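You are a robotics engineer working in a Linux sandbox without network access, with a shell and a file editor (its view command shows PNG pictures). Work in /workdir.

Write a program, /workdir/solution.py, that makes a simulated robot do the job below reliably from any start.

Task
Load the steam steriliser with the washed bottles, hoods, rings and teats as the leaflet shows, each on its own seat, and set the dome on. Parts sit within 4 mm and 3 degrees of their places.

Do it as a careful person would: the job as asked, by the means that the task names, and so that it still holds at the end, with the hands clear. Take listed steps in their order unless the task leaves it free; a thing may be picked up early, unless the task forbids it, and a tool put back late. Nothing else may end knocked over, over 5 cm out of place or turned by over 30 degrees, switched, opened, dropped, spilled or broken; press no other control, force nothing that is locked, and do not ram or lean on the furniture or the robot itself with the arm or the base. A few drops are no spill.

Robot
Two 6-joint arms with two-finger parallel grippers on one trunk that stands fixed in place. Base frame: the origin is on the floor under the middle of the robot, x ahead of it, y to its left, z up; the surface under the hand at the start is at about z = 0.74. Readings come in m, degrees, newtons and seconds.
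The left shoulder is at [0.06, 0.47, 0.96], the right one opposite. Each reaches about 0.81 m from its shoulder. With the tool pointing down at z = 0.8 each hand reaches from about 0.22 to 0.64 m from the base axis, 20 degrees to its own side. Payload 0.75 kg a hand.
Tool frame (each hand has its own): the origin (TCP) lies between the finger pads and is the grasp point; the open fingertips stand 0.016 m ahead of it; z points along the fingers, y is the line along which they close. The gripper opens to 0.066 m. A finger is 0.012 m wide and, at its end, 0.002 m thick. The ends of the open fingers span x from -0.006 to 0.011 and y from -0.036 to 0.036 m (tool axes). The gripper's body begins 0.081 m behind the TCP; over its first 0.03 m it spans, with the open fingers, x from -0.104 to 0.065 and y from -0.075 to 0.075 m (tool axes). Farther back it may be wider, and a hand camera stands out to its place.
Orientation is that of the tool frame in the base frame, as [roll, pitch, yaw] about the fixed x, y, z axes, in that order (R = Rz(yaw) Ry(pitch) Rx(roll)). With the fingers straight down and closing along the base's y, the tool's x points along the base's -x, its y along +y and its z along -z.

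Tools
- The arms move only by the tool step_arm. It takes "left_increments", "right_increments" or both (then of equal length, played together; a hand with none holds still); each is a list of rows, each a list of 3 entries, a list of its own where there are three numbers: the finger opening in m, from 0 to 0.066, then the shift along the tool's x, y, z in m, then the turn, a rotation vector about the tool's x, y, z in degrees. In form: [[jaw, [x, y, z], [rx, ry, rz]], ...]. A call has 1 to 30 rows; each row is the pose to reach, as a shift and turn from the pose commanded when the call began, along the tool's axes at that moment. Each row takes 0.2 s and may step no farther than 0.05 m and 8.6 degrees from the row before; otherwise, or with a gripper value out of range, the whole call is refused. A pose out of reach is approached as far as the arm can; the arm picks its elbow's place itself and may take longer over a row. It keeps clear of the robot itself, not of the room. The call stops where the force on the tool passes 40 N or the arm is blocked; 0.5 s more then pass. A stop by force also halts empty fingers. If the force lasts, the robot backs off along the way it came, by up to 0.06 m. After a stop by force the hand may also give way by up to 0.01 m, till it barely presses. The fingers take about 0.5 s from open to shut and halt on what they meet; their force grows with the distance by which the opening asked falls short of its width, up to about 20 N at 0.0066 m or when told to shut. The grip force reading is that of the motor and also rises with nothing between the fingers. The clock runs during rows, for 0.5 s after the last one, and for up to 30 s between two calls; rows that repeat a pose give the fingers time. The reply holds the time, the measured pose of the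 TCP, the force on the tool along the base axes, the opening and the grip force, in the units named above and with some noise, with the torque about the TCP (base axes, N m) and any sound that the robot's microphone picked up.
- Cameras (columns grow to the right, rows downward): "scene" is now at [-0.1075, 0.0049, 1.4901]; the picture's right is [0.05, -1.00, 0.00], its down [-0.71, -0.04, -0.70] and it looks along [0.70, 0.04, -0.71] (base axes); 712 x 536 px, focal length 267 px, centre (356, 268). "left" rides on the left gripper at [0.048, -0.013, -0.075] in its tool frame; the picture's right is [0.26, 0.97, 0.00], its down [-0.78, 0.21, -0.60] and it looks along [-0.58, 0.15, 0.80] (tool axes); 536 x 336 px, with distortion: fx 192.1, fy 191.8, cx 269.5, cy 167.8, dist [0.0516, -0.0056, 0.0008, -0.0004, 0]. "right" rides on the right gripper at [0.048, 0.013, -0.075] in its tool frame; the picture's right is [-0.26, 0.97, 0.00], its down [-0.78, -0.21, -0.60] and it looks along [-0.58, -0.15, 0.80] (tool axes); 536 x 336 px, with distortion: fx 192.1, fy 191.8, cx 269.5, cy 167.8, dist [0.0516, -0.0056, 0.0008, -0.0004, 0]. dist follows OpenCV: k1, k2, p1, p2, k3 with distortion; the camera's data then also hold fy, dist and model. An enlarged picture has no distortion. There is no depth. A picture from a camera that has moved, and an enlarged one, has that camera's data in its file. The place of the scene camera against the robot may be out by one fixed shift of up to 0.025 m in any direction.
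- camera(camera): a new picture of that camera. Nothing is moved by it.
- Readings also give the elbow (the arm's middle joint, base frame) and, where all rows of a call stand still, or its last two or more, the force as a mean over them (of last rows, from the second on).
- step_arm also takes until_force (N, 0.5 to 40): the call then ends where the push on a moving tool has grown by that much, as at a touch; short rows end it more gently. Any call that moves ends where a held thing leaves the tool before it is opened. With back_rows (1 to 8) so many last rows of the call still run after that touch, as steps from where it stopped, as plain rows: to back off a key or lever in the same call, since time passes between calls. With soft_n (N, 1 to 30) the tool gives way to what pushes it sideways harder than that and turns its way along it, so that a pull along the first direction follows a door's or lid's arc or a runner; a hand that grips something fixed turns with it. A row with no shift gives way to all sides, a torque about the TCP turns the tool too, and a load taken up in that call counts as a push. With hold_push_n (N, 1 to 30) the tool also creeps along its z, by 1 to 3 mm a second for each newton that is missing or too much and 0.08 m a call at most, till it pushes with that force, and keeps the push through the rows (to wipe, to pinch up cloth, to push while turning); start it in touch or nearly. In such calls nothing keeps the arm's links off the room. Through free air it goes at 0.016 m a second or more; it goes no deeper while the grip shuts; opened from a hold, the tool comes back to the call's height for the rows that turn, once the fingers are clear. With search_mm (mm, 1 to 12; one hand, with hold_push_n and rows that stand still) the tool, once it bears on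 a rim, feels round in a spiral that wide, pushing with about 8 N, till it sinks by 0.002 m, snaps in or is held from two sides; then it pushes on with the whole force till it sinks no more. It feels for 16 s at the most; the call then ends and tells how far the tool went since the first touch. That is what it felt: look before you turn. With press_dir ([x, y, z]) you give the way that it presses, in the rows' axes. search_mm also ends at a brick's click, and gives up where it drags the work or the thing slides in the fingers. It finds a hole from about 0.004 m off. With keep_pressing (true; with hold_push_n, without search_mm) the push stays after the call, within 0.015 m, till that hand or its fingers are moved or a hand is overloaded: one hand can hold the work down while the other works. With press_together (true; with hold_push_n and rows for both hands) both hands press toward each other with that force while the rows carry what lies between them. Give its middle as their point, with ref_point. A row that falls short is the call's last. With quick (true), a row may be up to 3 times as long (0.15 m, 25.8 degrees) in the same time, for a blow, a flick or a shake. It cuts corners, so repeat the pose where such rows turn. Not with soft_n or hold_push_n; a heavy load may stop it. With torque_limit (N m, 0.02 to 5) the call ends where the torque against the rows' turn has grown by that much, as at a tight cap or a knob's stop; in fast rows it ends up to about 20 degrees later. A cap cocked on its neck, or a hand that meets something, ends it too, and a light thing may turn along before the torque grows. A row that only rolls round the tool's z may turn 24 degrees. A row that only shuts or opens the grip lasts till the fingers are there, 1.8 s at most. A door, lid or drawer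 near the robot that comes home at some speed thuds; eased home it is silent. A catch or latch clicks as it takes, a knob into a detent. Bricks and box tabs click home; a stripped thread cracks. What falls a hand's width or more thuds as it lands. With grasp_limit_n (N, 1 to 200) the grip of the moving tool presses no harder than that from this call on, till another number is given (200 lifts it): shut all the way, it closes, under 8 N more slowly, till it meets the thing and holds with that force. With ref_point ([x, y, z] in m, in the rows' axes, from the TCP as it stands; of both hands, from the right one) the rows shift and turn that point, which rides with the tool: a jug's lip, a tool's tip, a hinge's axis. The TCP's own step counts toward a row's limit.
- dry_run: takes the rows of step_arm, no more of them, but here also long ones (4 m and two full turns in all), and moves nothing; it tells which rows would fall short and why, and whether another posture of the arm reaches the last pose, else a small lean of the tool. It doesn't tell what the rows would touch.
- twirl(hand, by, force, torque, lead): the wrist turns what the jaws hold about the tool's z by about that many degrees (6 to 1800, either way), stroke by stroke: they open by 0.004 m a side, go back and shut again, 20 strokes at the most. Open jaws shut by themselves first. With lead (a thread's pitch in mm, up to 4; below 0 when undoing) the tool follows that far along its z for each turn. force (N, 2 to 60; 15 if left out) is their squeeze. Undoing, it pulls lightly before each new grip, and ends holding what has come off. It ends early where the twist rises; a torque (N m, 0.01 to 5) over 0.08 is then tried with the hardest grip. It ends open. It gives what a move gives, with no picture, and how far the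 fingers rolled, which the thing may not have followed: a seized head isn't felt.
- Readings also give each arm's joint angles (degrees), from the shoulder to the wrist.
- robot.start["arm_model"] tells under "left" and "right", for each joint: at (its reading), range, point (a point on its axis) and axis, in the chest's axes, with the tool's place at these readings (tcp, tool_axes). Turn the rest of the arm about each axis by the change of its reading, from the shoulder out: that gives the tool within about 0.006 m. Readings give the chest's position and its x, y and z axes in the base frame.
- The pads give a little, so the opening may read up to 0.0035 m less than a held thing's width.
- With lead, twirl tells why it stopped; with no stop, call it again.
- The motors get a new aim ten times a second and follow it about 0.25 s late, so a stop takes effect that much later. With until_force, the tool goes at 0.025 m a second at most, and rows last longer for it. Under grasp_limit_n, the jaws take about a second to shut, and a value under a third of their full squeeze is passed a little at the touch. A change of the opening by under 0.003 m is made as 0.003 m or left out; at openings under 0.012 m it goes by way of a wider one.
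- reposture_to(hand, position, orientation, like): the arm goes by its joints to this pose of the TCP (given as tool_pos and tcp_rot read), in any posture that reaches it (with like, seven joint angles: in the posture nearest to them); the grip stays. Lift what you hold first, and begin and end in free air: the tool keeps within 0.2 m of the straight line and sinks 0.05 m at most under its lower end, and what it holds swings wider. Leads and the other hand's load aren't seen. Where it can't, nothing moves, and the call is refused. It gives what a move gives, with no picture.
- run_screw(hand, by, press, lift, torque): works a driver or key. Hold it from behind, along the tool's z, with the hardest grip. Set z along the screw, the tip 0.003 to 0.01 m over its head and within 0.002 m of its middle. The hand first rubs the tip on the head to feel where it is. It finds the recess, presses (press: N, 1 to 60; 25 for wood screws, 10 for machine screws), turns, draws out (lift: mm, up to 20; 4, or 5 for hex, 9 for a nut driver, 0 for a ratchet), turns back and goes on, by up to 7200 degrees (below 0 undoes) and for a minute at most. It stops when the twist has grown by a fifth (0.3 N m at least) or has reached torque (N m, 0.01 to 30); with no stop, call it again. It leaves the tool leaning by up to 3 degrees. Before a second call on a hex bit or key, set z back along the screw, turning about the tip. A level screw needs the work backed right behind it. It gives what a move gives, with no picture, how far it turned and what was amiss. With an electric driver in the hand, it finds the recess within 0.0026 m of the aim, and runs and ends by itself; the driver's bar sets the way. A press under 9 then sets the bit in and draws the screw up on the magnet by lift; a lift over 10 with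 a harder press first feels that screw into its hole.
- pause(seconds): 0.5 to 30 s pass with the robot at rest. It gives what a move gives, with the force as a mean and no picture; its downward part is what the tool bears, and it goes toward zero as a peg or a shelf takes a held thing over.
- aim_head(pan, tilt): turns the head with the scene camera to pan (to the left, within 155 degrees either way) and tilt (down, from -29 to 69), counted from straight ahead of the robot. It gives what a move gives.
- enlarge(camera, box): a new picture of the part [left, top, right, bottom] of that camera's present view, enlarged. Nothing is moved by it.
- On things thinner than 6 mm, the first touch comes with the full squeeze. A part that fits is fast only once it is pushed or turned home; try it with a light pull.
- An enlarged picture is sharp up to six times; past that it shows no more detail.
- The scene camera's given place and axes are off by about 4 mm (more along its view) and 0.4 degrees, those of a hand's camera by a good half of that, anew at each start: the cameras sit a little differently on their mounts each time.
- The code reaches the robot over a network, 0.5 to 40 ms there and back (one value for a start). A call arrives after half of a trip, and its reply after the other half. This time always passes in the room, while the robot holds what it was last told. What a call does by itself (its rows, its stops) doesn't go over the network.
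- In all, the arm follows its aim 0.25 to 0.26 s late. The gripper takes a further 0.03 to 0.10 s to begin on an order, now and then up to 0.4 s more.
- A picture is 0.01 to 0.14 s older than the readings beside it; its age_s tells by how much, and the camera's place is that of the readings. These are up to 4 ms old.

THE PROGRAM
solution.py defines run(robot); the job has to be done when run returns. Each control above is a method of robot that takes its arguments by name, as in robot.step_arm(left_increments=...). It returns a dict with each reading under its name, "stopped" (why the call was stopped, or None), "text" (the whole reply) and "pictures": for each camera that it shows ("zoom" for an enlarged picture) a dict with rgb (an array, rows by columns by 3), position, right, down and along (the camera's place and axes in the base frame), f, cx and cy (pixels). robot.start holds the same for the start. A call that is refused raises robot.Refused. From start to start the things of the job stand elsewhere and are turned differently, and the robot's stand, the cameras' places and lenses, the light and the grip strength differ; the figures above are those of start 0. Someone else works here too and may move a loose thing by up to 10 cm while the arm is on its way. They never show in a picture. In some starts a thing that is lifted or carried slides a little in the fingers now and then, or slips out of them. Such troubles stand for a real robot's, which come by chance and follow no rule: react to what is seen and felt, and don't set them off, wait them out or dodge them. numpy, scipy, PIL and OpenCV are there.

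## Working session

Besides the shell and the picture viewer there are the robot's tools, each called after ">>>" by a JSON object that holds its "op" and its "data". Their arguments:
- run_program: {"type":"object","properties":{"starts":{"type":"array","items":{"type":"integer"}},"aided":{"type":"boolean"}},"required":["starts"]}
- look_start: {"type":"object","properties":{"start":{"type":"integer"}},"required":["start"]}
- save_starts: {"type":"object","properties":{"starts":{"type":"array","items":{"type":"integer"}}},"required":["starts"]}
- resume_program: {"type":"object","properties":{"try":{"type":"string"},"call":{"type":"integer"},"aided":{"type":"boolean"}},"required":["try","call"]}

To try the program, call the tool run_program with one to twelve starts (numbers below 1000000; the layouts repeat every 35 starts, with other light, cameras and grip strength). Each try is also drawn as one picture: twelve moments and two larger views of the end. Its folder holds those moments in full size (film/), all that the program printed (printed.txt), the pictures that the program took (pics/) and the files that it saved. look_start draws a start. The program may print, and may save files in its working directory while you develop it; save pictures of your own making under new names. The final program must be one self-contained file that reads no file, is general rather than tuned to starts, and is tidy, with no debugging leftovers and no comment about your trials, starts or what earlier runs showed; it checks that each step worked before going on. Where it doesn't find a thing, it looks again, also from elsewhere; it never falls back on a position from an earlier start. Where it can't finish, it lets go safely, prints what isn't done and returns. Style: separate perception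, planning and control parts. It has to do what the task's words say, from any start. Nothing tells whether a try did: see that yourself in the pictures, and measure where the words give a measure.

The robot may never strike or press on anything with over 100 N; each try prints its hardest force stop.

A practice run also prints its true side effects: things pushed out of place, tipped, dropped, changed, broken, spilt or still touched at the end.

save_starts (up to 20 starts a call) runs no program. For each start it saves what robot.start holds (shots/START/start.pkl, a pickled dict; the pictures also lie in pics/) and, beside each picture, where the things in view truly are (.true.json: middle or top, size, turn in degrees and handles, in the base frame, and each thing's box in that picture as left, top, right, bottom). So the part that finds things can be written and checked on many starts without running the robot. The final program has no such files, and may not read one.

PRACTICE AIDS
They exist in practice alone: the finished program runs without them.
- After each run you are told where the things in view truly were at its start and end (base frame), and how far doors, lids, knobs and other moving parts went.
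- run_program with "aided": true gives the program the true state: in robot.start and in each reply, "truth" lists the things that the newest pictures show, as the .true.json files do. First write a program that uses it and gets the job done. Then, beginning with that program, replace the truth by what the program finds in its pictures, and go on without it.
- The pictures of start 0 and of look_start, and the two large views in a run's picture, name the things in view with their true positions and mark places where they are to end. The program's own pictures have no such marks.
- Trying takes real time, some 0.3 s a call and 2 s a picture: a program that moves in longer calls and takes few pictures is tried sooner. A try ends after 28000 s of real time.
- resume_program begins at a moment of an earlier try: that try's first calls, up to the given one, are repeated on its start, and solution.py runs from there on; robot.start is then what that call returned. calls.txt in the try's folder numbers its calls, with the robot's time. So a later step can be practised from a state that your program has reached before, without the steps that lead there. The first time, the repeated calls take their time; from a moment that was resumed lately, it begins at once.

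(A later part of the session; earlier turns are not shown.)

```bash
cd /workdir && cat src/50_planning.py src/60_control.py
```

```text
# =====================================================================================
# Planning: what goes where, in which grip, by which way
# =====================================================================================

# start and goal are poses of the thing, each turned so that the tool is at `pose @ grip`.
Move = namedtuple("Move", "cost arm thing grip start goal")
TILTS = (0, 10, 20, 30, 37, 44, 50, 56)
FINGER_PLAY = 6 * MM
TRAVEL_MARGIN = 9 * MM
# What must be kept clear of, as pillars (x, y, radius, top): the table, and the robot's own stand.
SURROUNDINGS = [(0, 0, 9, TABLE), (-8.815, 0, 9, 0.835), (0.06, 0.47, 0.1, 0.99), (0.06, -0.47, 0.1, 0.99)]


def grip_of(kind, tilt):
    """The tool's pose in the frame of the thing that it holds."""
    axes = tool_axes(0, tilt)
    return pose(kind.handling.height * MM * UP - axes @ PAD, axes)


def open_width(kind):
    return min(WIDE_OPEN, kind.handling.width * MM + 2 * FINGER_PLAY)


def pillars_of(thing):
    x, y, z0, z1, radius = thing.kind.bulk.T
    foot, head = apply(thing.place, np.c_[x, y, z0]), apply(thing.place, np.c_[x, y, z1])
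    top = np.maximum(foot[:, 2], head[:, 2]) + radius * norm(thing.place[:2, 2])
    return np.c_[(foot + head)[:, :2] / 2, radius + np.linalg.norm((head - foot)[:, :2], axis=1) / 2, top]


def bulk_points(kind):
    """Points over the ends of a thing's cylinders."""
    return np.concatenate([revolve(share * radius, z, 2 * np.pi * spread(2 * np.pi * share * radius, 10 * MM)) + [x, y, 0]
                           for x, y, *ends, radius in kind.bulk for z in ends
                           for share in np.linspace(0, 1, 2 + int(radius / 0.012))])


def offsets(points, pillars, within):
    """For the pillars and points that come within a distance: which points, how far beside, and how far above."""
    low, high = points.min(0), points.max(0)
    outside = np.linalg.norm(pillars[:, :2] - np.clip(pillars[:, :2], low[:2], high[:2]), axis=1) - pillars[:, 2]
    x, y, radius, top = pillars[(outside < within) & (low[2] - pillars[:, 3] < within)].T[:, :, None]
    near = points[:, 2] < top.max(initial=0) + within
    return near, np.hypot(points[near, 0] - x, points[near, 1] - y) - radius, points[near, 2] - top


def clearances(points, padding, pillars, within=30 * MM):
    """The least distance of the padded points from each pillar that is near."""
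    near, beside, above = offsets(points, pillars, within)
    gaps = np.where(np.minimum(beside, above) > 0, np.hypot(beside, above), np.maximum(beside, above))
    return np.r_[(gaps - padding[near]).min(1, initial=within), within]


def lift_needed(points, pillars, margin):
    """How far the points must rise to clear the pillars by a margin."""
    _, beside, above = offsets(points, pillars, margin)
    return (margin - above[beside < margin]).max(initial=0.0)


class Planner:
    """Chooses moves and routes for the room as it is known."""

    def __init__(self, arms, room):
        self.arms, self.room = arms, room

    def pillars(self, *without):
        leaflet = [[thing.position[0] + 0.21 + 1, thing.position[1], 1, 1.02] for thing in self.room.of_kind(STERILISER)]
        return np.vstack([SURROUNDINGS, *leaflet, *(pillars_of(thing) for thing in self.room if thing not in without)])

    def next_seat(self, kind):
        """The free seat that is farthest from the left arm, which has to reach over the nearer ones."""
        return max(self.room.free_seats(kind), key=lambda seat: norm(seat[:3, 3] - self.arms[0].chain.shoulder))

    def stances(self, arm, kind, place, grip, pillars):
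        """The best few ways (cost, the place turned about the thing's axis) to hold a thing there in this grip."""
        hand = hand_points(arm.side, open_width(kind))
        padding = np.interp(hand[:, 2], [-80 * MM, 10 * MM], [4 * MM, 0])
        ahead = bearing(place[:3, 3] - arm.chain.shoulder)
        options = []
        for angle in range(0, 360, kind.period or 10):
            turned = place @ upright([0, 0, 0], angle)
            ends = [raised(turned @ grip, lift * MM) for lift in (0, kind.handling.lift + 10)]
            aside, tilt = abs(wrap(tool_yaw(ends[0]) - ahead)), 180 - tilt_of(ends[0])
            stretch = max(arm.chain.stretch(end) for end in ends)
            if aside < 130 and tilt < 65 and stretch < 0.62:
                gaps = clearances(apply(ends[0], hand), padding, pillars)
                if gaps.min() > 0:
                    cost = (4 * np.exp(-gaps / (4 * MM)).sum() + 0.3 * (aside / 90) ** 2 + 0.2 * ((tilt - 15) / 30) ** 2
                            + math.exp((stretch - 0.595) / 0.015))
                    options.append((cost, turned, ends))
        reachable = (option[:2] for option in sorted(options, key=lambda option: option[0])
                     if all(arm.reaches(end, 6 * MM) for end in option[2]))
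        return list(itertools.islice(reachable, 3))

    def turned_for_grip(self, arm, goal):
        """The goal of the held thing, turned anew for the way in which it now sits in the hand; None if there is no way."""
        stances = self.stances(arm, arm.held.kind, goal, inverse(arm.held.local), self.pillars(arm.held))
        return next((turned for _, turned in stances if self.has_route(arm, arm.tool.place, turned, arm.held, inverse(arm.held.local))), None)

    def moves(self, arm, starts, goal):
        """The ways for an arm to bring one of several like things, {thing: its pose}, to the goal."""
        kind = next(iter(starts)).kind
        for grip in (grip_of(kind, tilt) for tilt in TILTS):
            for thing, place in starts.items():
                gives = self.stances(arm, kind, goal, grip, self.pillars(thing))
                takes = self.stances(arm, kind, place, grip, self.pillars(thing)) if gives else []
                for (take_cost, start), (give_cost, end) in itertools.product(takes, gives):
                    turn = norm(difference(end, start)[3:]) / 90
                    yield Move(take_cost + give_cost + turn * (1.0 if kind.period else 0.1), arm, thing, grip, start, end)

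    def has_route(self, arm, tool, goal, thing, grip):
        return self.route(arm, tool, goal @ grip, TRAVEL_MARGIN + 6 * MM, thing, grip)[1]

    def direct_move(self, arms, starts, goal):
        """The best move for which there is a whole route, or None."""
        moves = sorted((move for arm in arms for move in self.moves(arm, starts, goal)), key=lambda move: move.cost)
        return next((move for move in moves[:60]
                     if self.has_route(move.arm, move.start @ move.grip, move.goal, move.thing, move.grip)), None)

    def free_spots(self, thing):
        """Poses on the bare table to the right of the steriliser at which a thing has room."""
        base, radius = self.room.of_kind(STERILISER)[0].position, thing.kind.radius
        others = self.pillars(thing)[1:]
        spots = [base + [x, y, 0] for x in np.arange(-0.115, 0.12, 0.015) for y in np.arange(-0.38, -0.1, 0.015)]
        return [upright(spot, bearing(thing.place[:3, 0])) for spot in spots
                if np.min(np.linalg.norm(others[:, :2] - spot[:2], axis=1) - others[:, 2]) > radius + 15 * MM]

    def next_move(self, things, goal):
        """The move that seats one of the things, or else one that hands it on to the other arm by way of the table."""
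        move = self.direct_move(self.arms, {thing: thing.place for thing in things}, goal)
        if move:
            return move
        for thing, (giver, taker) in itertools.product(things, itertools.permutations(self.arms)):
            for spot in sorted(self.free_spots(thing), key=lambda spot: norm(spot[:3, 3] - taker.chain.shoulder))[:12:3]:
                move = self.direct_move([giver], {thing: thing.place}, spot)
                if move and self.direct_move([taker], {thing: spot}, goal):
                    return move
        return None

    def viewpoint(self, move):
        """A pose of the tool, short of the thing, from which its camera sees it well."""
        short = move.start @ pose([-50 * MM, 0, 40 * MM])
        steep = short @ grip_of(move.thing.kind, min(20, 180 - tilt_of(move.grip)))
        return steep if move.arm.reaches(raised(steep, 40 * MM)) else short @ move.grip

    def route(self, arm, start, end, margin, load=None, grip=None):
        """Poses of the tool that lead up from the start and across to the lowest clear pose over the end.

        The list is cut where the arm's reach ends; the second result tells whether it is whole.
        """
        body = hand_points(arm.side, arm.jaw if load is None else open_width(load.kind))
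        if load is not None:
            body = np.r_[body, apply(inverse(grip), bulk_points(load.kind))]
        pillars = self.pillars(load, *self.room.riders(load)) if load else self.pillars()
        middle = between(start, end, 0.5)
        aside = [wrap(tool_yaw(place) - bearing(place[:3, 3] - arm.chain.shoulder)) for place in (start, middle, end)]
        if abs(wrap(aside[1] - (aside[0] + aside[2]) / 2)) > 90:
            middle = twisted(middle, np.r_[0, 0, 0, 0, 0, 180])
        count = 1 + int(norm(difference(end, start) / [0.03, 0.03, 1, 16, 16, 16]))
        across = [between(one, other, share) for one, other in ((start, middle), (middle, end))
                  for share in np.arange(count) / count] + [end]
        least = np.array([place[2, 3] + lift_needed(apply(place, body), pillars, margin) for place in across])
        for i, place in enumerate(across):
            while least[i] < 1.2 and arm.chain.cramped(arm.chain.joints(arm.reading_for(raised(place, least[i] - place[2, 3]))), 3):
                least[i] += 10 * MM
        least = np.max([least, np.r_[least[1:], 0], np.r_[0, least[:-1]]], 0)
        heights = np.minimum(np.maximum.accumulate(least), np.maximum.accumulate(least[::-1])[::-1])
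        path = [raised(place, height - place[2, 3]) for place, height in zip(across, heights)]
        path = path[:1] + list(itertools.takewhile(arm.reaches, path[1:]))
        return path, len(path) == len(across)
# =====================================================================================
# Control
# =====================================================================================

class Setback(Exception):
    """A step did not go as planned; the job goes on after a new look at the room."""


FAST, SLOW = (22 * MM, 6.0), (10 * MM, 3.0)      # the longest shift and turn of a row


def eased(length):
    """How far along a way of so many full rows each row ends, with a gentle start and finish."""
    count = math.ceil(length + min(2 * length, 3))
    speeds = np.minimum(np.minimum(np.arange(1, count + 1), np.arange(count, 0, -1)), 4)
    return length * np.cumsum(speeds) / speeds.sum()


class Arm:
    """One arm. `tool` is the best estimate of where its hand truly is, and all goals are true poses."""

    STILL = 0.04        # a joint with less than this to go keeps its command

    def __init__(self, robot, side):
        self.robot, self.side = robot, side
        self.chain = Chain(side, robot.start)
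        self.calibration, self.friction = Calibration(self.chain), Friction()
        self.tool = Frame(np.eye(4))
        self.held = self.grip = self.taken_from = None      # `grip`: the held thing's pose in the hand since it last slid
        self.read(robot.start)
        self.command, self.jaw = self.reading, WIDE_OPEN
        self.camera = Frame(inverse(self.reading) @ camera_pose(robot.start["pictures"][side]), self.tool)
        self.mount_known = False

    def read(self, reply):
        angles = np.radians(reply[self.side + "_tcp_rot"])
        self.opening = reply[self.side + "_opening"]
        if self.held and self.held.kind.handling.soft:
            self.held.squash = (self.opening / MM + 0.45) / self.held.kind.handling.width
        self.set_reading(pose(reply[self.side + "_tool_pos"], Rotation.from_euler("xyz", angles).as_matrix()))

    def set_reading(self, reading):
        self.reading, self.joints = reading, self.chain.joints(reading)
        self.tool.local = twisted(reading, self.calibration.error(self.joints))

    def reading_for(self, goal):
        """What the motors read when the hand truly has this pose."""
        reading = goal
        for _ in range(3):
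            reading = twisted(goal, -self.calibration.error(self.chain.joints(reading)))
        return reading

    def reaches(self, goal, slack=0.0):
        reading = self.reading_for(goal)
        joints = self.chain.joints(reading)
        return (0.15 + slack < self.chain.stretch(reading) < 0.599 - slack and not self.chain.cramped(joints, slack / MM)
                and np.all(np.abs(joints - self.chain.limits.mean(1)) < np.ptp(self.chain.limits, axis=1) / 2 - 4))

    def uncertainty(self, goal):
        """Standard deviation of where the hand would truly be at this goal."""
        return float(np.linalg.norm(self.calibration.doubt(self.chain.joints(goal))[:3], 2))

    def follow(self, path, pace=SLOW):
        """Go through the poses in straight lines, leading each joint by its friction."""
        path = [self.tool.place, *path]
        steps = [difference(end, start) for start, end in zip(path, path[1:])]
        rows = np.cumsum([0] + [max(norm(step[:3]) / pace[0], norm(step[3:]) / pace[1], 1e-6) for step in steps])
        first, anchor, aim, ways = self.joints, self.joints.copy(), self.chain.joints(self.command), np.zeros(6)
        commands = []
        for progress in np.interp(eased(rows[-1]), rows, np.arange(len(path))):
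            leg = min(int(progress), len(steps) - 1)
            joints = self.chain.joints(self.reading_for(twisted(path[leg], steps[leg] * (progress - leg))))
            moving = np.abs(joints - anchor) > self.STILL
            ways[moving], anchor[moving] = np.sign(joints - anchor)[moving], joints[moving]
            lag = self.friction.lag(self.chain.loads(self.chain.links(joints)), ways)
            aim = np.where(ways != 0, joints - lag, aim)
            commands.append(self.chain.links(aim)[-1])
        self.send(commands + commands[-1:])
        self.friction.learn(self.chain.loads(self.chain.links(self.joints)), ways, self.joints - aim, norm(self.joints - first))

    def send(self, commands, **options):
        poses = [self.command]
        for command in commands:
            step = difference(command, poses[-1])
            count = math.ceil(max(norm(step[:3]) / 0.049, norm(step[3:]) / 8.4, 1))
            poses += [between(poses[-1], command, (i + 1) / count) for i in range(count)]
        for chunk in np.array_split(np.array(poses[1:]), math.ceil((len(poses) - 1) / 30)):
            steps = inverse(self.command) @ chunk
            rows = [[self.jaw, step[:3, 3].tolist(), rot_vector(step[:3, :3]).tolist()] for step in steps]
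            try:
                reply = self.robot.step_arm(**{self.side + "_increments": rows}, **options)
            except self.robot.Refused as refusal:
                raise Setback(f"a move of the {self.side} arm was refused: {refusal}") from refusal
            self.read(reply)
            self.command = chunk[-1]
            if reply["stopped"]:
                self.command = self.reading
                raise Setback(f"the {self.side} arm was stopped: {reply['stopped']}")

    def bring(self, frame, goal, tolerances, tries=4):
        """Move a frame that rides on the hand to a goal, and correct until the motors read it there."""
        for _ in range(tries):
            self.follow([goal @ inverse(frame.place) @ self.tool.place])
            if np.all(miss(frame.place, goal) < tolerances):
                break

    def set_jaw(self, opening, **options):
        self.jaw = float(opening)
        self.send([self.command] * 3, **options)

    def feels(self, kind):
        """Whether the shut fingers stand as far apart as they would on such a thing."""
        return -9 < self.opening / MM - kind.handling.width < 5

    def grasp(self, thing):
        self.set_jaw(0, grasp_limit_n=thing.kind.handling.squeeze)
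        if not self.feels(thing.kind):
            self.set_jaw(open_width(thing.kind))
            raise Setback(f"the fingers missed the {thing.kind.name}")
        self.held, self.taken_from = thing, thing.place
        thing.attach(self.tool)
        off_centre = apply(thing.local, apply(inverse(thing.local), PAD) * UP)[1]
        self.grip = thing.local = pose([0, -off_centre, 0]) @ thing.local

    def release(self):
        thing, self.held = self.held, None
        thing.attach(None)
        thing.squash = 1.0
        self.set_jaw(open_width(thing.kind))
```

```bash
cd /workdir && cat src/27_robot.py src/30_fitting.py
```

```text
# =====================================================================================
# The robot: its hand, its joints, and the errors of both
# =====================================================================================

SIDES = ("left", "right")
WIDE_OPEN = 0.066
PAD = np.array([3.5, 0.0, 12.0]) * MM       # where the fingers touch what they hold, in the tool's frame
DOWN = np.diag([-1.0, 1.0, -1.0])
# The hand as stacks of rectangles (z, x0, x1, y0, y1) in mm; a finger's y counts outward from the opening.
FINGER = [(16, -1.6, 8.6, 0, 2.2), (-30, -17.6, 19, 4.4, 21), (-50, -25, 31, 6, 29), (-81, -20, 24, 6, 29)]
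HAND_BODY = [
    [(-81, -18, 20, -75, 75), (-104, -20, 22, -75, 75)],
    [(-81, -18, 20, -42, 42), (-104, -34, 36, -42, 42)],
    [(-104, -32, 32, -32, 32), (-230, -32, 32, -32, 32)],
    [(-96, -108, -30, -23, 23), (-145, -113, -30, -23, 23)],
]
HAND_CAMERA = [(-68, 46, 60, 5, 23), (-80, 42, 66, 4, 25), (-100, 30, 58, 4, 25)]      # mirrored on the left hand


def tool_axes(yaw, tilt):
    """Fingers down, closing level, and pointing by `tilt` toward the bearing `yaw`."""
    return rot([0, 0, yaw]) @ rot([0, -tilt, 0]) @ DOWN


def tool_yaw(place):
    return bearing(place[:3, 1]) - 90


def prisms(stack):
    corners = [[(x, y, z) for x in (x0, x1) for y in (y0, y1)] for z, x0, x1, y0, y1 in stack]
    return [np.array([lower, upper], float) * MM for lower, upper in zip(corners, corners[1:])]


def finger_prisms(opening):
    return [(prism + [0, opening / 2, 0]) * [1, side, 1] for prism in prisms(FINGER) for side in (-1, 1)]


def hand_prisms(side, opening):
    camera = [prism * [1, -1 if side == "left" else 1, 1] for prism in prisms(HAND_CAMERA)]
    return finger_prisms(opening) + camera + [prism for stack in HAND_BODY for prism in prisms(stack)]


@functools.lru_cache(maxsize=None)
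def hand_points(side, opening, spacing=10 * MM):
    """Points over the surface of the hand."""
    points = []
    for prism in hand_prisms(side, opening):
        corners = prism.reshape(2, 2, 2, 3)
        counts = [2 + int(np.abs(np.diff(corners, axis=axis)).max() / spacing) for axis in range(3)]
        shares = np.stack(np.meshgrid(*(np.linspace(0, 1, count) for count in counts)), -1).reshape(-1, 3)
        shares = shares[np.any(shares % 1 == 0, 1)]
        weights = np.stack([1 - shares, shares], -1)
        points.append(np.einsum("ni,nj,nk,ijkc->nc", weights[:, 0], weights[:, 1], weights[:, 2], corners))
    return np.concatenate(points)


def fingertip_shape(opening):
    """The edges of the fingers' ends as the hand's own camera sees them."""
    edges = [((-17.6, 4.35, -30), (-1.6, 0, 15), (-1, 0, 0)), ((-0.6, 0, 16), (7.6, 0, 15.9), (0, 0, 1)),
             ((8.6, 2.2, 15), (13.8, 12.6, -10), (1, 0.5, 0.3))]
    out = np.array([[0, 1, 0], [0, 1, 0], [0, 0, 0]]) * opening / 2 / MM
    return Shape([Wire([(np.array(edge) + out) * [1, side, 1] for edge in edges for side in (-1, 1)], DARK)])


class Chain:
    """The joints of one arm: turret, shoulder, elbow, forearm roll, wrist pitch and wrist roll."""

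    OFFSETS = np.array([[0, 0, 0], [0, 0, 0], [0.0595, 0, 0.3], [0, 0, 0.2], [0, 0, 0.1], [0, 0, 0.1047]])
    HAND, UPPER, FORE = 0.1997, math.hypot(0.0595, 0.3), 0.3
    MASSES = [(1, (0.02, 0, 0.2), 0.8), (2, (0, 0, 0.1), 0.33), (3, (0, 0, 0.06), 0.41), (4, (0, 0, 0.04), 0.12),
              (5, (-0.015, 0, -0.015), 0.55)]
    USUAL_TORQUES = np.array([1.0, 6.0, 3.0, 0.5, 0.5, 0.1])

    def __init__(self, side, start):
        model, used = start["arm_model"][side], [0, 1, 3, 4, 5, 6]
        self.shoulder = np.array(model["point"][1]) + start["chest position"]
        self.limits = np.array(model["range"], float)[used]
        self.sign = math.copysign(1, model["axis"][0][2])
        self.axes = np.array([[0, 0, self.sign], [0, 1, 0], [0, 1, 0], [0, 0, self.sign], [0, 1, 0], [0, 0, self.sign]])

    def links(self, joints):
        """The poses of the six links and of the tool."""
        links = [pose(self.shoulder)]
        for offset, axis, angle in zip(self.OFFSETS, self.axes, joints):
            links.append(links[-1] @ pose(offset, rot(axis * angle)))
        return np.array(links[1:] + [links[-1] @ pose([0, 0, self.HAND - self.OFFSETS[-1, 2]])])

    def stretch(self, place):
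        """Distance from the shoulder to the wrist."""
        return norm(place[:3, 3] - self.HAND * place[:3, 2] - self.shoulder)

    def joints(self, place):
        """Joint angles for a pose of the tool, elbow up; a pose out of reach gives a straight arm."""
        wrist = place[:3, 3] - self.HAND * place[:3, 2] - self.shoulder
        bend = math.acos(np.clip((wrist @ wrist - self.UPPER**2 - self.FORE**2) / (2 * self.UPPER * self.FORE), -1, 1))
        lean = (math.atan2(math.hypot(*wrist[:2]), wrist[2])
                - math.atan2(self.FORE * math.sin(bend), self.UPPER + self.FORE * math.cos(bend)))
        crank = math.atan2(self.OFFSETS[2, 0], self.OFFSETS[2, 2])
        rest = (rot([0, 0, bearing(wrist)]) @ rot([0, math.degrees(lean + bend), 0])).T @ place[:3, :3]
        return np.degrees([self.sign * math.atan2(wrist[1], wrist[0]), lean - crank, bend + crank,
                           self.sign * math.atan2(rest[1, 2], rest[0, 2]), math.acos(np.clip(rest[2, 2], -1, 1)),
                           self.sign * math.atan2(rest[2, 1], -rest[2, 0])])

    @staticmethod
    def cramped(joints, slack=0.0):
        """Whether the wrist is so straight, or so far bent back, that the forearm would have to whirl."""
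        return joints[4] < 16 + slack or abs(joints[3]) > 125 - slack

    def joint_axes(self, links):
        return np.einsum("jab,jb->ja", links[:6, :3, :3], self.axes)

    def loads(self, links):
        """Gravity's torque on each joint, as a share of what is usual for that joint."""
        moments = np.zeros((6, 3))
        for link, centre, mass in self.MASSES:
            moments[:link + 1] += 9.81 * mass * (apply(links[link], centre) - links[:link + 1, :3, 3])
        axes = self.joint_axes(links)
        return (moments[:, 0] * axes[:, 1] - moments[:, 1] * axes[:, 0]) / self.USUAL_TORQUES


class Calibration:
    """Kalman filter for how far the hand truly lies from where the motors read it.

    Its unknowns have unit variance: a small shift and turn of every link, an offset, a sag and a wobble of
    every joint, and a rest that holds only near the posture in which it was seen.
    """

    BASE, LINK, REST = doubt(15, 15, 0.4, 0.5), doubt(1.5, 1.5, 0.3, 0.3), doubt(1.0, 1.0, 0.2, 0.2)
    OFFSET, SAG, WOBBLE = 2.0, np.array([0, 1.0, 1.0, 1.0, 1.0, 0.3]), 0.7
    REST_FADES_OVER = 40.0

    def __init__(self, chain):
        self.chain = chain
        self.seen_at = np.zeros(6)
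        size = self.slopes(self.seen_at).shape[1]
        self.mean, self.covariance = np.zeros(size), np.eye(size)

    def slopes(self, joints):
        """The twist of the tool that each unknown causes."""
        links = self.chain.links(joints)
        frames = np.r_[[pose(self.chain.shoulder)], links]
        levers = np.radians(links[-1, :3, 3] - frames[:, :3, 3])
        spatial = np.zeros((len(frames), 6, 6))
        spatial[:, :3, :3] = spatial[:, 3:, 3:] = frames[:, :3, :3]
        spatial[:, :3, 3:] = np.cross(frames[:, :3, :3], levers[:, :, None], axis=1)
        turns = np.einsum("jab,jb->aj", spatial[1:7, :, 3:], self.chain.axes)
        gains = (self.OFFSET, self.SAG * self.chain.loads(links),
                 self.WOBBLE * np.sin(np.radians(joints)), self.WOBBLE * np.cos(np.radians(joints)))
        return np.hstack([spatial[0] @ self.BASE, *(spatial[1:] @ self.LINK), *(turns * gain for gain in gains), self.REST])

    def belief(self, joints):
        """Mean and covariance of the unknowns in this posture."""
        keep = np.ones(len(self.mean))
        keep[-6:] = 0.98 * math.exp(-norm(joints - self.seen_at) / self.REST_FADES_OVER)
        return self.mean * keep, self.covariance * np.outer(keep, keep) + np.diag(1 - keep**2)

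    def error(self, joints):
        return self.slopes(joints) @ self.belief(joints)[0]

    def doubt(self, joints):
        slopes = self.slopes(joints)
        return np.linalg.cholesky(slopes @ self.belief(joints)[1] @ slopes.T)

    def learn(self, joints, fit):
        """Take in a fit of the tool's pose that was made with doubt(joints) as its unknowns."""
        mean, covariance = self.belief(joints)
        gain = covariance @ np.linalg.solve(self.doubt(joints), self.slopes(joints)).T
        self.mean = mean + gain @ fit.change
        self.covariance = covariance - gain @ (np.eye(6) - fit.covariance) @ gain.T
        self.seen_at = joints


class Friction:
    """Kalman filters for how far each joint comes to rest from its command, by load and way of travel."""

    FIRST_GUESS = [[0, 0, -0.15, 0], [0, 0.6, -0.2, -0.4], [0, 0, -0.2, -0.2],
                   [0, 0.3, -0.25, 0], [0, -0.6, -0.25, 0], [0, 0, -0.3, 0]]
    SPREADS = np.array([0.5, 0.5, 0.15, 0.2])
    SCATTER = np.array([0.06, 0.15, 0.2, 0.2, 0.2, 0.2])

    def __init__(self):
        self.mean = np.array(self.FIRST_GUESS, float)
        self.covariance = np.tile(np.diag(self.SPREADS**2), (6, 1, 1))

    @staticmethod
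    def features(loads, ways):
        return np.stack([np.ones(6), loads, ways, ways * np.abs(loads)], 1)

    def lag(self, loads, ways):
        return np.sum(self.mean * self.features(loads, ways), 1)

    def learn(self, loads, ways, lag, travel):
        for j, features in enumerate(self.features(loads, ways)):
            drift = self.SCATTER[j] * (0.5 + min(travel / 20, 1.0))
            self.covariance[j] += np.diag([drift, 0.1 * drift, 0.2 * drift, 0]) ** 2
            if ways[j]:
                gain = self.covariance[j] @ features / (features @ self.covariance[j] @ features + self.SCATTER[j] ** 2)
                self.mean[j] += gain * (lag[j] - self.mean[j] @ features)
                self.covariance[j] -= np.outer(gain, features @ self.covariance[j])


# =====================================================================================
# Perception: fitting shapes to pictures
# =====================================================================================

EDGE_NOISE = 1.0    # pixels; generous, since neighbouring edge points err alike
Fit = namedtuple("Fit", "local change covariance spread found expected")


def camera_pose(data):
    axes = np.array([data["right"], data["down"], data["along"]]).T
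    return pose(data["position"], Rotation.from_matrix(axes).as_matrix())


class Picture:
    """A picture with its lens and the frame of the camera that took it."""

    def __init__(self, data, camera):
        self.camera = camera
        self.rgb = cv2.GaussianBlur(np.asarray(data["rgb"], np.float32), (0, 0), 0.7)
        self.size = np.array(self.rgb.shape[1::-1])
        self.focal = np.array([data["f"], data.get("fy", data["f"])], float)
        self.centre = np.array([data["cx"], data["cy"]], float) - 0.5
        self.distortion = np.array(data.get("dist", np.zeros(5)), float)
        self.covered = np.zeros(self.rgb.shape[:2], np.uint8)

    def project(self, points):
        """Pixels of points given in the camera's frame."""
        flat = points[..., :2] / np.maximum(points[..., 2:], 1e-3)
        if self.distortion.any():
            x, y = np.moveaxis(flat, -1, 0)
            k1, k2, p1, p2, k3 = self.distortion
            r2 = np.minimum(x * x + y * y, 4.0)
            gain = 1 + r2 * (k1 + r2 * (k2 + r2 * k3))
            flat = np.stack([x * gain + 2 * p1 * x * y + p2 * (r2 + 2 * x * x),
                             y * gain + p1 * (r2 + 2 * y * y) + 2 * p2 * x * y], -1)
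        return flat * self.focal + self.centre

    def sample(self, pixels):
        """Colours at a two-dimensional array of pixel places."""
        return cv2.remap(self.rgb, pixels.astype(np.float32), None, cv2.INTER_LINEAR, borderMode=cv2.BORDER_REPLICATE)

    def shows(self, pixels, border=3):
        inside = np.all((pixels >= border) & (pixels <= self.size - 1 - border), -1)
        column, row = np.moveaxis(np.clip(pixels, 0, self.size - 1).astype(int), -1, 0)
        return inside & (self.covered[row, column] == 0)

    def cover(self, points):
        """Leave out the part of the picture behind a convex body."""
        points = apply(inverse(self.camera.place), points)
        points = points[points[:, 2] > 5 * MM]
        if len(points) > 2:
            hull = cv2.convexHull(np.clip(self.project(points), -9000, 9000).astype(np.int32))
            cv2.fillConvexPoly(self.covered, hull, 1)
            cv2.polylines(self.covered, [hull], True, 1, 5)


def in_line(one, other, eye):
    """Whether two things may overlap as seen from the eye."""
    rays = [apply(thing.place, thing.shape.middle) - eye for thing in (one, other)]
    lengths = [norm(ray) for ray in rays]
    widths = [math.asin(1.2 * thing.shape.radius / length) if length > 1.2 * thing.shape.radius else math.pi
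              for thing, length in zip((one, other), lengths)]
    return math.acos(np.clip(rays[0] @ rays[1] / lengths[0] / lengths[1], -1, 1)) < sum(widths)


class Outline:
    """The edge points of a thing that a picture should show, with the other things in the way."""

    def __init__(self, picture, thing, others=(), most=None):
        self.picture, self.thing = picture, thing
        place, eye = self.place(), picture.camera.position
        own_eye = np.linalg.inv(place)[:3, 3]
        edges = thing.shape.edges(own_eye)
        index = np.flatnonzero(edges.facing)
        seen = apply(place, edges.points[index])
        index = index[(seen[:, 2] > 10 * MM) & picture.shows(picture.project(seen))]
        index = index[~hidden_by(thing.shape.opaque, edges.points[index], own_eye)]
        for other in others:
            if len(index) and other is not thing and in_line(thing, other, eye):
                into = inverse(other.place)
                index = index[~hidden_by(other.shape.body, apply(into @ thing.place, edges.points[index]), apply(into, eye))]
        if most and len(index) > most:
            index = index[np.linspace(0, len(index) - 1, most).astype(int)]
        self.points, self.kinds = edges.points[index], edges.kinds[index]
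        self.pixels = self.project()
        along, out = (picture.project(apply(place, self.points + 0.1 * MM * way[index])) - self.pixels
                      for way in (edges.tangents, edges.outward))
        normals = along[:, ::-1] * [1, -1] / np.maximum(np.linalg.norm(along, axis=1, keepdims=True), 1e-9)
        self.normals = normals * np.where(np.sum(normals * out, 1, keepdims=True) < 0, -1, 1)

    def __len__(self):
        return len(self.points)

    def place(self):
        return inverse(self.picture.camera.place) @ self.thing.place * [1, self.thing.squash, 1, 1]

    def project(self):
        return self.picture.project(apply(self.place(), self.points))

    def evidence(self, pixels, gap=2.0):
        """How well (-1 to 1) the colours either side of each edge point agree, for rows of shifted outlines."""
        weights = CONTRASTS[self.kinds]
        inner, outer = (self.picture.sample(pixels + side * gap * self.normals) + 8 for side in (-1, 1))
        step = np.einsum("mnc,nc->mn", np.log(inner / outer), (weights[:, :3] / weights[:, 3:]).astype(np.float32))
        return np.clip(step, -1, 1) * (self.kinds != LINE) * self.picture.shows(pixels)

    def match(self, reach):
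        """Look across each edge for the like edge in the picture: its offset in pixels and how sure it is."""
        step = 0.5 if reach <= 6 else 1.0
        gap, half = int(2 / step), int(1 / step)
        offsets = np.arange(-int(reach / step) - gap - 1, int(reach / step) + gap + 2) * step
        sideways = self.normals[:, None, ::-1] * [1, -1]
        track = self.pixels[:, None] + offsets[:, None] * self.normals[:, None]
        colours = sum(self.picture.sample(track + side * sideways) for side in (-1, 0, 1)) / 3
        weights = CONTRASTS[self.kinds]
        level = np.sum(np.log(colours + 8) * weights[:, None, :3], -1) / weights[:, 3:]
        before, here, after = level[:, :-2 * gap], level[:, gap:-gap], level[:, 2 * gap:]
        slope = np.linalg.norm(colours[:, 2 * half:] - colours[:, :-2 * half], axis=2)[:, gap - half:half - gap]
        line = (self.kinds == LINE)[:, None]
        strength = np.where(line, before + after - 2 * here, slope)
        sure = np.clip(np.where(line, np.minimum(before, after) - here, before - after), 0, 1)
        offsets = offsets[gap + 1:-gap - 1]
        left, mid, right = strength[:, :-2], strength[:, 1:-1], strength[:, 2:]
        sure = sure[:, 1:-1] * ((mid >= left) & (mid > right))
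        merit = sure * np.sqrt(np.maximum(mid, 0)) * np.exp(-0.7 * (offsets / reach) ** 2)
        pick = np.arange(len(merit)), merit.argmax(1)
        bend = np.maximum(2 * mid[pick] - left[pick] - right[pick], 1e-6)
        return offsets[pick[1]] + step * np.clip((right[pick] - left[pick]) / (2 * bend), -0.5, 0.5), sure[pick]


def rough_change(outlines, slopes):
    """Search a grid along the unknowns that move the outlines most; also tells the grid's step in pixels."""
    stacked = np.concatenate(slopes)
    _, sizes, ways = np.linalg.svd(stacked.reshape(-1, stacked.shape[2]) / math.sqrt(len(stacked)), full_matrices=False)
    count = min(3, int(np.sum(sizes > 1.5)))
    if count == 0:
        return np.zeros(stacked.shape[2]), 0.0
    step = max(2.0, (np.prod(5 * sizes[:count]) / 4000) ** (1 / count))
    axes = [np.arange(-int(2.5 * size / step + 0.5), int(2.5 * size / step + 0.5) + 1) * step / size for size in sizes[:count]]
    changes = np.stack(np.meshgrid(*axes), -1).reshape(-1, count) @ ways[:count]
    score = sum(outline.evidence(outline.pixels + np.einsum("nak,mk->mna", slope, changes), max(2.0, 0.7 * step)).sum(1)
                for outline, slope in zip(outlines, slopes))
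    return changes[np.argmax(score / len(stacked) - 0.01 * np.sum(changes**2, 1))], step


def locate(frame, unknowns, pictures, shown, others):
    """Fit a frame (a thing, or what carries the camera) so that the things `shown` match the pictures.

    `unknowns` are the twists by which the frame may be off; a seventh row is its squash. The frame itself is left
    as it was. The fit tells, for each thing shown, how many edge points were expected and how many were found.
    """
    home, squash, size = frame.local, frame.squash, unknowns.shape[1]

    def linearise(change, most=None):
        outlines, moves = None, []
        for twist in (change + 1e-3 * np.eye(size + 1, size, -1)) @ unknowns.T:
            frame.local, frame.squash = twisted(home, twist[:6]), squash + twist[6:].sum()
            if outlines is None:
                outlines = list(filter(len, (Outline(picture, thing, others, most) for picture in pictures for thing in shown)))
            else:
                moves.append([(outline.project() - outline.pixels) / 1e-3 for outline in outlines])
        frame.local, frame.squash = home, squash
        return outlines, [np.stack(move, -1) for move in zip(*moves)]

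    found, expected = Counter(), Counter()
    nothing = Fit(home, np.zeros(size), np.eye(size), np.linalg.norm(unknowns, axis=1), found, expected)
    outlines, slopes = linearise(nothing.change, max(20, 200 // max(len(shown), 1)))
    if not outlines:
        return nothing
    change, step = rough_change(outlines, slopes)
    for reach in [reach for reach in (18, 12, 8) if reach < 3 * step] + [5, 3, 2]:
        outlines, slopes = linearise(change)
        if not outlines:
            return nothing
        offsets, sure = np.concatenate([outline.match(reach) for outline in outlines], axis=1)
        across = np.concatenate([np.einsum("nak,na->nk", slope, o.normals) for o, slope in zip(outlines, slopes)])
        scale, update = max(0.5, reach / 4), np.zeros(size)
        for width in (2 * scale, 1.5 * scale, scale, scale):
            weight = sure**2 / (1 + ((offsets - across @ update) / width) ** 2) ** 2 / max(EDGE_NOISE, scale) ** 2
            information = across.T @ (weight[:, None] * across) + np.eye(size)
            update = np.linalg.solve(information, across.T @ (weight * offsets) - change)
        change = change + update
    hits = (sure > 0.4) & (np.abs(offsets - across @ update) < 1.2)
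    for outline, hit in zip(outlines, np.split(hits, np.cumsum([len(outline) for outline in outlines]))):
        found[outline.thing] += int(hit[outline.kinds != LILAC].sum())
        expected[outline.thing] += int(np.sum(outline.kinds != LILAC))
    covariance = np.linalg.inv(information)
    return Fit(twisted(home, unknowns[:6] @ change), change, covariance, np.sqrt(np.diag(unknowns @ covariance @ unknowns.T)),
               found, expected)


def support(fit):
    """The share of the expected edge points that a fit found."""
    return sum(fit.found.values()) / max(sum(fit.expected.values()), 12)


def scan(picture, kind, region, height, rotation=None, coarseness=1, tile=20):
    """Places in a region (x0, y0, x1, y1) where the picture looks like a thing of this kind, best first."""
    xs, ys = (np.arange(region[axis], region[axis + 2], 3 * MM * coarseness) for axis in (0, 1))
    score = np.zeros((len(xs), len(ys)), np.float32)
    into = inverse(picture.camera.place)
    for i, j in itertools.product(range(0, len(xs), tile), range(0, len(ys), tile)):
        spots = np.stack(np.meshgrid(xs[i:i + tile], ys[j:j + tile], [height], indexing="ij"), -1).reshape(-1, 3)
        probe = Thing(kind, pose(spots.mean(0), rotation), shape=kind.mark)
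        outline = Outline(picture, probe, most=48)
        if len(outline) >= 12:
            points = apply(outline.place(), outline.points) + ((spots - probe.position) @ into[:3, :3].T)[:, None]
            block = score[i:i + tile, j:j + tile]
            evidence = outline.evidence(picture.project(points), 2.5 * coarseness)
            block[:] = evidence.sum(1).reshape(block.shape) / max(len(outline), 30)
    peaks = np.argwhere((score >= cv2.dilate(score, np.ones((7, 7)))) & (score > 0.2))
    return sorted(((float(score[i, j]), pose([xs[i], ys[j], height], rotation)) for i, j in peaks), key=lambda peak: -peak[0])
```

```bash
cd /workdir && cat dev/trace.py dev/hooks.py; for s in 1 7; do echo == $s; grep -n -B14 -A3 "SETBACK the left" runs/017_start$s/trace.txt | cut -c1-260; done
```

```text
# ---- development tracing (not part of the final program)
import traceback
STATE = {'robot': None, 'count': 0, 'limit': 99, 'pics': True}
_print = print
def print(*a):
    with open('trace.txt', 'a') as f: _print(*a, file=f)
    if a and isinstance(a[0], str) and not a[0].startswith('['): _print(*a)
def tag(): return '[%d %.0fs]' % (STATE['robot'].n, STATE['robot'].clock)
def fm(v, k=1): return '(' + ' '.join('%.*f' % (k, x) for x in v) + ')'
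def tw(d): return fm(np.r_[d[:3] * 1000, d[3:]])
_locate = locate
LAST = {}
def locate(frame, unknowns, pictures, shown, others):
    LAST['prev'] = LAST.get('fit'); LAST['fit'] = _locate(frame, unknowns, pictures, shown, others); LAST['U'] = unknowns
    return LAST['fit']
def snapshot(eyes):
    return dict(things=[(t.kind.name, t.place.copy(), [a.side for a in eyes.arms if a.tool is t.parent]) for t in eyes.room],
                arms={a.side: (a.tool.place.copy(), a.camera.local.copy(), a.reading.copy(), a.opening) for a in eyes.arms}, scene=eyes.scene_camera.place.copy())
def patch(cls, name):
    def deco(f):
        old = getattr(cls, name); setattr(cls, name, lambda *a, **k: f(old, *a, **k))
    return deco
@patch(Eyes, 'orient')
def _(old, self, arm, picture, landmarks):
    before = arm.tool.place; ok = old(self, arm, picture, landmarks); f = LAST['fit']
    print(tag(), '  orient', arm.side[0], ok, 'sup %.2f n %d chi %.1f' % (support(f), sum(f.found.values()), norm(f.change)), tw(difference(f.local, before)), 'sd', tw(np.sqrt(np.diag(LAST['U'] @ f.covariance @ LAST['U'].T))))
    LOG.append(('state', STATE['robot'].n, 'orient', snapshot(self)))
    LAST['pic'] = picture
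    return ok
@patch(Eyes, 'refit')
def _(old, self, thing, picture, unknowns, *a, **k):
    before = thing.place; ok = old(self, thing, picture, unknowns, *a, **k); f = LAST['fit']
    after = f.local if thing.parent is None else thing.parent.place @ f.local
    print(tag(), '  refit', thing.kind.name, 'held' if any(a.held is thing for a in self.arms) else '', 'scene' if picture.camera is self.scene_camera else '', ok, 'sup %.2f n %d chi %.1f' % (support(f), sum(f.found.values()), norm(f.change)), tw(difference(after, before)), 'sd', fm(np.sqrt(np.diag(f.covariance)) * np.linalg.norm(unknowns * np.c_[[1e3, 1e3, 1e3, 1, 1, 1]], axis=0)))
    LOG.append(('state', STATE['robot'].n, 'refit', snapshot(self)))
    if STATE['pics']: cv2.imwrite('v%03d.jpg' % STATE['robot'].n, draw(picture, self.room, self.room, 1.5 if picture.size[0] < 600 else 1))
    return ok
@patch(Arm, 'bring')
def _(old, self, frame, goal, *a, **k):
    n = STATE['robot'].n; r = old(self, frame, goal, *a, **k)
    print(tag(), '  bring', STATE['robot'].n - n, 'calls, z %.1f' % (goal[2, 3] * 1000 - 740), 'left', tw(difference(goal, frame.place)), 'F', STATE['robot'].last[self.side + '_wrist_force'], 'jaw %.1f' % (self.opening * 1000))
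    return r
@patch(Arm, 'set_jaw')
def _(old, self, opening, **k):
    r = old(self, opening, **k); l = STATE['robot'].last
    print(tag(), '  jaw', opening, k, '->', self.opening, l[self.side + '_finger_force'])
    return r
@patch(Job, 'travel')
def _(old, self, arm, goal, *a, **k):
    u = arm.uncertainty(goal); r = old(self, arm, goal, *a, **k)
    print(tag(), '  travel', arm.side[0], r, 'sigma %.1f' % (u * 1000), 'left', tw(difference(goal, arm.tool.place)))
    return r
class Enough(BaseException): pass
@patch(Job, 'pick')
def _(old, self, move):
    if STATE['count'] >= STATE['limit']:
        for arm in self.arms: self.park(arm)
        raise Enough()
    STATE['count'] += 1; STATE['job'] = self; STATE['move'] = move
    print(tag(), 'PICK', move.thing.kind.name, move.arm.side, 'tilt %.0f yaws %.0f %.0f' % (180 - tilt_of(move.grip), bearing(move.start[:3, 0]), bearing(move.goal[:3, 0])), fm(move.start[:3, 3], 3), '->', fm(move.goal[:3, 3], 3))
    return old(self, move)
@patch(Job, 'put')
def _(old, self, arm, goal):
    t = arm.held
    print(tag(), 'PUT', t.kind.name, '' if goal is STATE['move'].goal else 'REPLANNED', 'grip error', tw(difference(t.local, inverse(STATE['move'].grip))))
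    STATE['goal'] = goal
    return old(self, arm, goal)
@patch(Eyes, 'see_in_hand')
def _(old, self, arm, picture):
    t = arm.held; grip = arm.grip; fits = []
    self.fit = lambda *a: fits.append(Eyes.fit(self, *a)) or fits[-1]
    r = old(self, arm, picture); del self.fit
    print(tag(), '  inhand', t.kind.name, r, 'SLID' if arm.grip is not grip and t.kind is not DOME else '', *('sup %.2f chi %.1f %s' % (support(f), norm(f.change), tw(difference(f.local, grip))) for f in fits[:2]), 'n', fits[0].expected[t], 'sq %.3f' % (t.squash + .03 * fits[0].change[6:].sum()))
    LOG.append(('state', STATE['robot'].n, 'refit', snapshot(self)))
    if t.kind is not DOME: cv2.imwrite('v%03d.jpg' % STATE['robot'].n, draw(picture, self.room, self.room))
    return r
@patch(Eyes, 'see_at_rest')
def _(old, self, thing, *pictures):
    r = old(self, thing, *pictures); a, b = LAST['prev'], LAST['fit']
    if STATE.get('survey'):
        LAST['gone'].append('%s%s %.2f/%.2f %.1f%s' % (thing.kind.name[:3], '*' if self.room.is_seated(thing) else '', support(a), support(b), miss(r.local, thing.local)[0], ' ASKEW %s' % fm(miss(r.local, thing.local)) if r is b else ''))
        return r
    print(tag(), 'REST', thing.kind.name, 'ASKEW' if r is b else '', 'level %.2f askew %.2f n %d' % (support(a), support(b), b.expected[thing]), fm(miss(a.local, STATE['goal'])), 'askew', fm(miss(b.local, STATE['goal'])), 'sd %.1f' % b.spread[3:5].max())
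    cv2.imwrite('v%03d.jpg' % STATE['robot'].n, draw(pictures[0], self.room, self.room))
    home = thing.local; thing.local = r.local; LOG.append(('state', STATE['robot'].n, 'rest', snapshot(self))); thing.local = home
    return r
@patch(Eyes, 'confirm')
def _(old, self, thing, picture):
    r = old(self, thing, picture)
    if not r: LAST['gone'].append('GONE')
    return r
@patch(Eyes, 'survey')
def _(old, self):
    LAST['gone'] = []; STATE['survey'] = True
    try: p = old(self)
    finally: STATE['survey'] = False
    print(tag(), 'SURVEY', len(self.room), '|'.join(LAST['gone']))
    LOG.append(('state', STATE['robot'].n, 'survey', snapshot(self)))
    cv2.imwrite('s%03d.jpg' % STATE['robot'].n, draw(p, self.room, self.room, 1))
    return p
_init = Setback.__init__
def _setback(self, *a):
    _init(self, *a); print(tag(), 'SETBACK', *a)
Setback.__init__ = _setback
_run = run
def run(robot):
    robot = STATE['robot'] = Recorder(robot); t = time.time()
    try: _run(robot)
    except Enough: pass
    except BaseException: print(traceback.format_exc())
    finally:
        pickle.dump((LOG, robot.start), open('log.pkl', 'wb'))
        for e in LOG:
            if e[0] == 'call' and (e[4].get('stopped') or 'sound' in e[4].get('text', '')): print('NOTE', e[1], e[4].get('stopped'), [l for l in e[4]['text'].splitlines() if 'sound' in l])
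        print('END', tag(), 'real %.0f' % (time.time() - t))
# ---- development hooks (not part of the final program)
import pickle, time
np.set_printoptions(precision=4, suppress=True, linewidth=170)
LOG = []
class Recorder:
    def __init__(s, robot):
        s._r = robot; s.start = robot.start; s.Refused = robot.Refused; s.n = 0; s.clock = 0; s.truth = robot.start.get('truth')
    def __getattr__(s, name):
        def call(**kw):
            r = getattr(s._r, name)(**kw); s.n += 1; s.clock = r.get('clock', s.clock); s.last = r
            if r.get('truth'): s.truth = r['truth']
            LOG.append(('call', s.n, name, kw, {k: (v if k != 'pictures' else {c: {a: b for a, b in d.items() if a != 'rgb'} for c, d in v.items()}) for k, v in r.items()}))
            return r
        return call
def draw(picture, things, others, scale=1.5, gamma=0.7, cover=True):
    im = (255 * (np.clip(picture.rgb[:, :, ::-1], 0, 255) / 255.) ** gamma).astype('uint8')
    if cover:
        c, _ = cv2.findContours(picture.covered, cv2.RETR_LIST, cv2.CHAIN_APPROX_NONE); cv2.drawContours(im, c, -1, (0, 160, 0), 1)
    im = cv2.resize(im, None, fx=scale, fy=scale, interpolation=cv2.INTER_CUBIC)
    for t in things:
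        o = Outline(picture, t, others)
        if not len(o): continue
        off, sure = o.match(2)
        for i, px in enumerate(o.pixels):
            c = (0, 0, 255) if sure[i] < 0.4 else (255, 0, 0) if abs(off[i]) < 1.2 else (0, 255, 255)
            cv2.circle(im, tuple((((px + 0.5) * scale - 0.5) * 8).astype(int).tolist()), 8, c, -1, cv2.LINE_AA, 3)
    return im
NAMES = {'steriliser': 'steriliser', 'rack': 'rack', 'hood': 'hood', 'bottle': 'bottle', 'ring': 'ring', 'teat': 'teat', 'dome': 'dome'}
def versus_truth(things, truth):
    if not truth: return
    S = [t for t in truth if 'steriliser' in t['name'] and 'dome' not in t['name']]
    own = [t for t in things if t.kind is STERILISER]
    off = own[0].position[:2] - S[0]['centre'][:2] if S and own else np.zeros(2)
    print('world offset', (off * 1000).round(1))
    for t in things:
        c = [u for u in truth if t.kind.name in u['name']]
        if not c: print('  ', t.kind.name, t.position); continue
        u = min(c, key=lambda u: norm(t.position[:2] - off - u['centre'][:2]))
        print('  ', t.kind.name, t.position, 'err', ((t.position[:2] - off - u['centre'][:2]) * 1000).round(1), 'yaw', round(bearing(t.place[:3, 0]), 1), u['yaw'] + 90)
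== 1
16-[19 32s]   orient l True sup 0.76 n 210 chi 0.5 (-0.1 -0.1 -0.1 0.0 0.0 -0.0) sd (0.2 0.2 0.1 0.1 0.1 0.1)
17-[19 32s]   inhand hood True  sup 0.86 chi 0.9 (-0.0 0.1 -0.2 0.1 0.8 -0.0) sup 0.86 chi 0.4 (0.3 0.1 0.3 0.4 2.3 -0.1) n 42 sq 1.000
18-[21 40s]   travel l False sigma 10.5 left (-6.5 -16.0 -156.6 -0.1 1.6 1.5)
19-[22 40s]   orient l True sup 0.83 n 1234 chi 0.3 (-0.2 -0.1 1.7 -0.0 0.0 0.0) sd (0.3 0.2 0.3 0.0 0.1 0.0)
20-[23 41s]   travel l False sigma 2.2 left (-6.3 -15.9 -158.4 -0.1 1.7 1.4)
21-[24 41s]   orient l True sup 0.83 n 1233 chi 1.2 (-0.0 -0.1 -0.0 -0.0 0.0 0.0) sd (0.2 0.1 0.2 0.0 0.1 0.0)
22-[25 42s]   travel l False sigma 2.2 left (-6.3 -15.8 -158.4 -0.1 1.6 1.4)
23-[26 42s]   orient l True sup 0.83 n 1239 chi 0.3 (0.1 0.0 0.0 -0.0 0.0 -0.0) sd (0.2 0.1 0.2 0.0 0.1 0.0)
24-[27 43s]   travel l False sigma 2.2 left (-6.5 -15.7 -158.4 -0.1 1.6 1.4)
25-[28 43s]   orient l True sup 0.84 n 1242 chi 0.3 (-0.0 0.1 0.0 -0.0 0.0 0.0) sd (0.2 0.1 0.2 0.0 0.1 0.0)
26-[29 44s]   travel l False sigma 2.2 left (-6.3 -15.7 -158.4 -0.1 1.6 1.4)
27-[30 44s]   orient l True sup 0.83 n 1237 chi 0.4 (0.1 0.0 0.0 -0.0 0.0 0.0) sd (0.2 0.1 0.2 0.0 0.0 0.0)
28-[31 45s]   travel l False sigma 2.2 left (-6.5 -15.7 -158.6 -0.1 1.6 1.4)
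29-[32 45s]   orient l True sup 0.83 n 1240 chi 0.4 (-0.0 -0.0 -0.0 -0.0 0.0 0.0) sd (0.2 0.1 0.2 0.0 0.0 0.0)
30:[32 45s] SETBACK the left hand could not get its bearings
31-Setback: the left hand could not get its bearings.
32-[33 52s]   travel l True sigma 1.4 left (1.0 2.2 -47.1 0.1 -0.4 0.2)
33-[34 53s]   bring 1 calls, z 51.4 left (-0.9 0.6 -0.3 0.1 0.2 -0.1) F [-1.9, -0.7, 2.0] jaw 48.6
== 7
16-[19 31s]   orient l True sup 0.80 n 241 chi 1.0 (0.1 -0.1 0.3 -0.1 0.0 0.0) sd (0.2 0.2 0.1 0.1 0.1 0.1)
17-[19 31s]   inhand hood True  sup 0.82 chi 0.6 (0.4 0.1 -0.1 0.0 0.6 -0.0) sup 0.82 chi 0.2 (0.6 0.1 -0.3 -0.2 1.4 0.0) n 38 sq 1.000
18-[21 39s]   travel l False sigma 10.5 left (-7.5 -14.3 -157.1 -0.5 1.3 2.0)
19-[22 39s]   orient l True sup 0.77 n 803 chi 1.7 (-8.4 1.4 8.7 -1.5 -1.0 1.1) sd (0.6 0.3 0.3 0.1 0.2 0.1)
20-[23 40s]   travel l False sigma 2.5 left (1.0 -15.4 -165.0 1.0 2.3 0.7)
21-[24 40s]   orient l True sup 0.77 n 815 chi 1.8 (0.0 0.1 -0.4 -0.0 -0.0 0.1) sd (0.4 0.2 0.3 0.1 0.1 0.0)
22-[25 41s]   travel l False sigma 2.5 left (1.0 -15.6 -164.3 1.0 2.3 0.6)
23-[26 41s]   orient l True sup 0.77 n 820 chi 1.0 (-0.1 0.1 -0.2 -0.0 -0.0 0.0) sd (0.4 0.2 0.2 0.0 0.1 0.0)
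24-[27 42s]   travel l False sigma 2.4 left (1.2 -15.7 -164.0 1.0 2.3 0.6)
25-[28 42s]   orient l True sup 0.77 n 818 chi 0.6 (-0.0 0.1 -0.1 -0.0 -0.0 0.0) sd (0.3 0.2 0.2 0.0 0.1 0.0)
26-[29 44s]   travel l False sigma 2.4 left (1.2 -15.8 -163.8 1.0 2.3 0.5)
27-[30 44s]   orient l True sup 0.77 n 822 chi 0.4 (-0.0 0.1 -0.0 0.0 -0.0 0.0) sd (0.3 0.2 0.2 0.0 0.1 0.0)
28-[31 45s]   travel l False sigma 2.4 left (1.3 -15.8 -163.4 0.9 2.4 0.5)
29-[32 45s]   orient l True sup 0.77 n 822 chi 1.0 (-0.1 -0.1 -0.0 -0.0 0.0 0.0) sd (0.3 0.2 0.2 0.0 0.1 0.0)
30:[32 45s] SETBACK the left hand could not get its bearings
31-Setback: the left hand could not get its bearings.
32-[33 51s]   travel l True sigma 1.5 left (14.0 3.8 -43.9 0.6 -0.7 -0.3)
33-[35 54s]   bring 2 calls, z 44.0 left (1.5 -0.5 1.4 -0.0 -0.2 -0.1) F [-3.5, -1.6, 1.6] jaw 48.6
```

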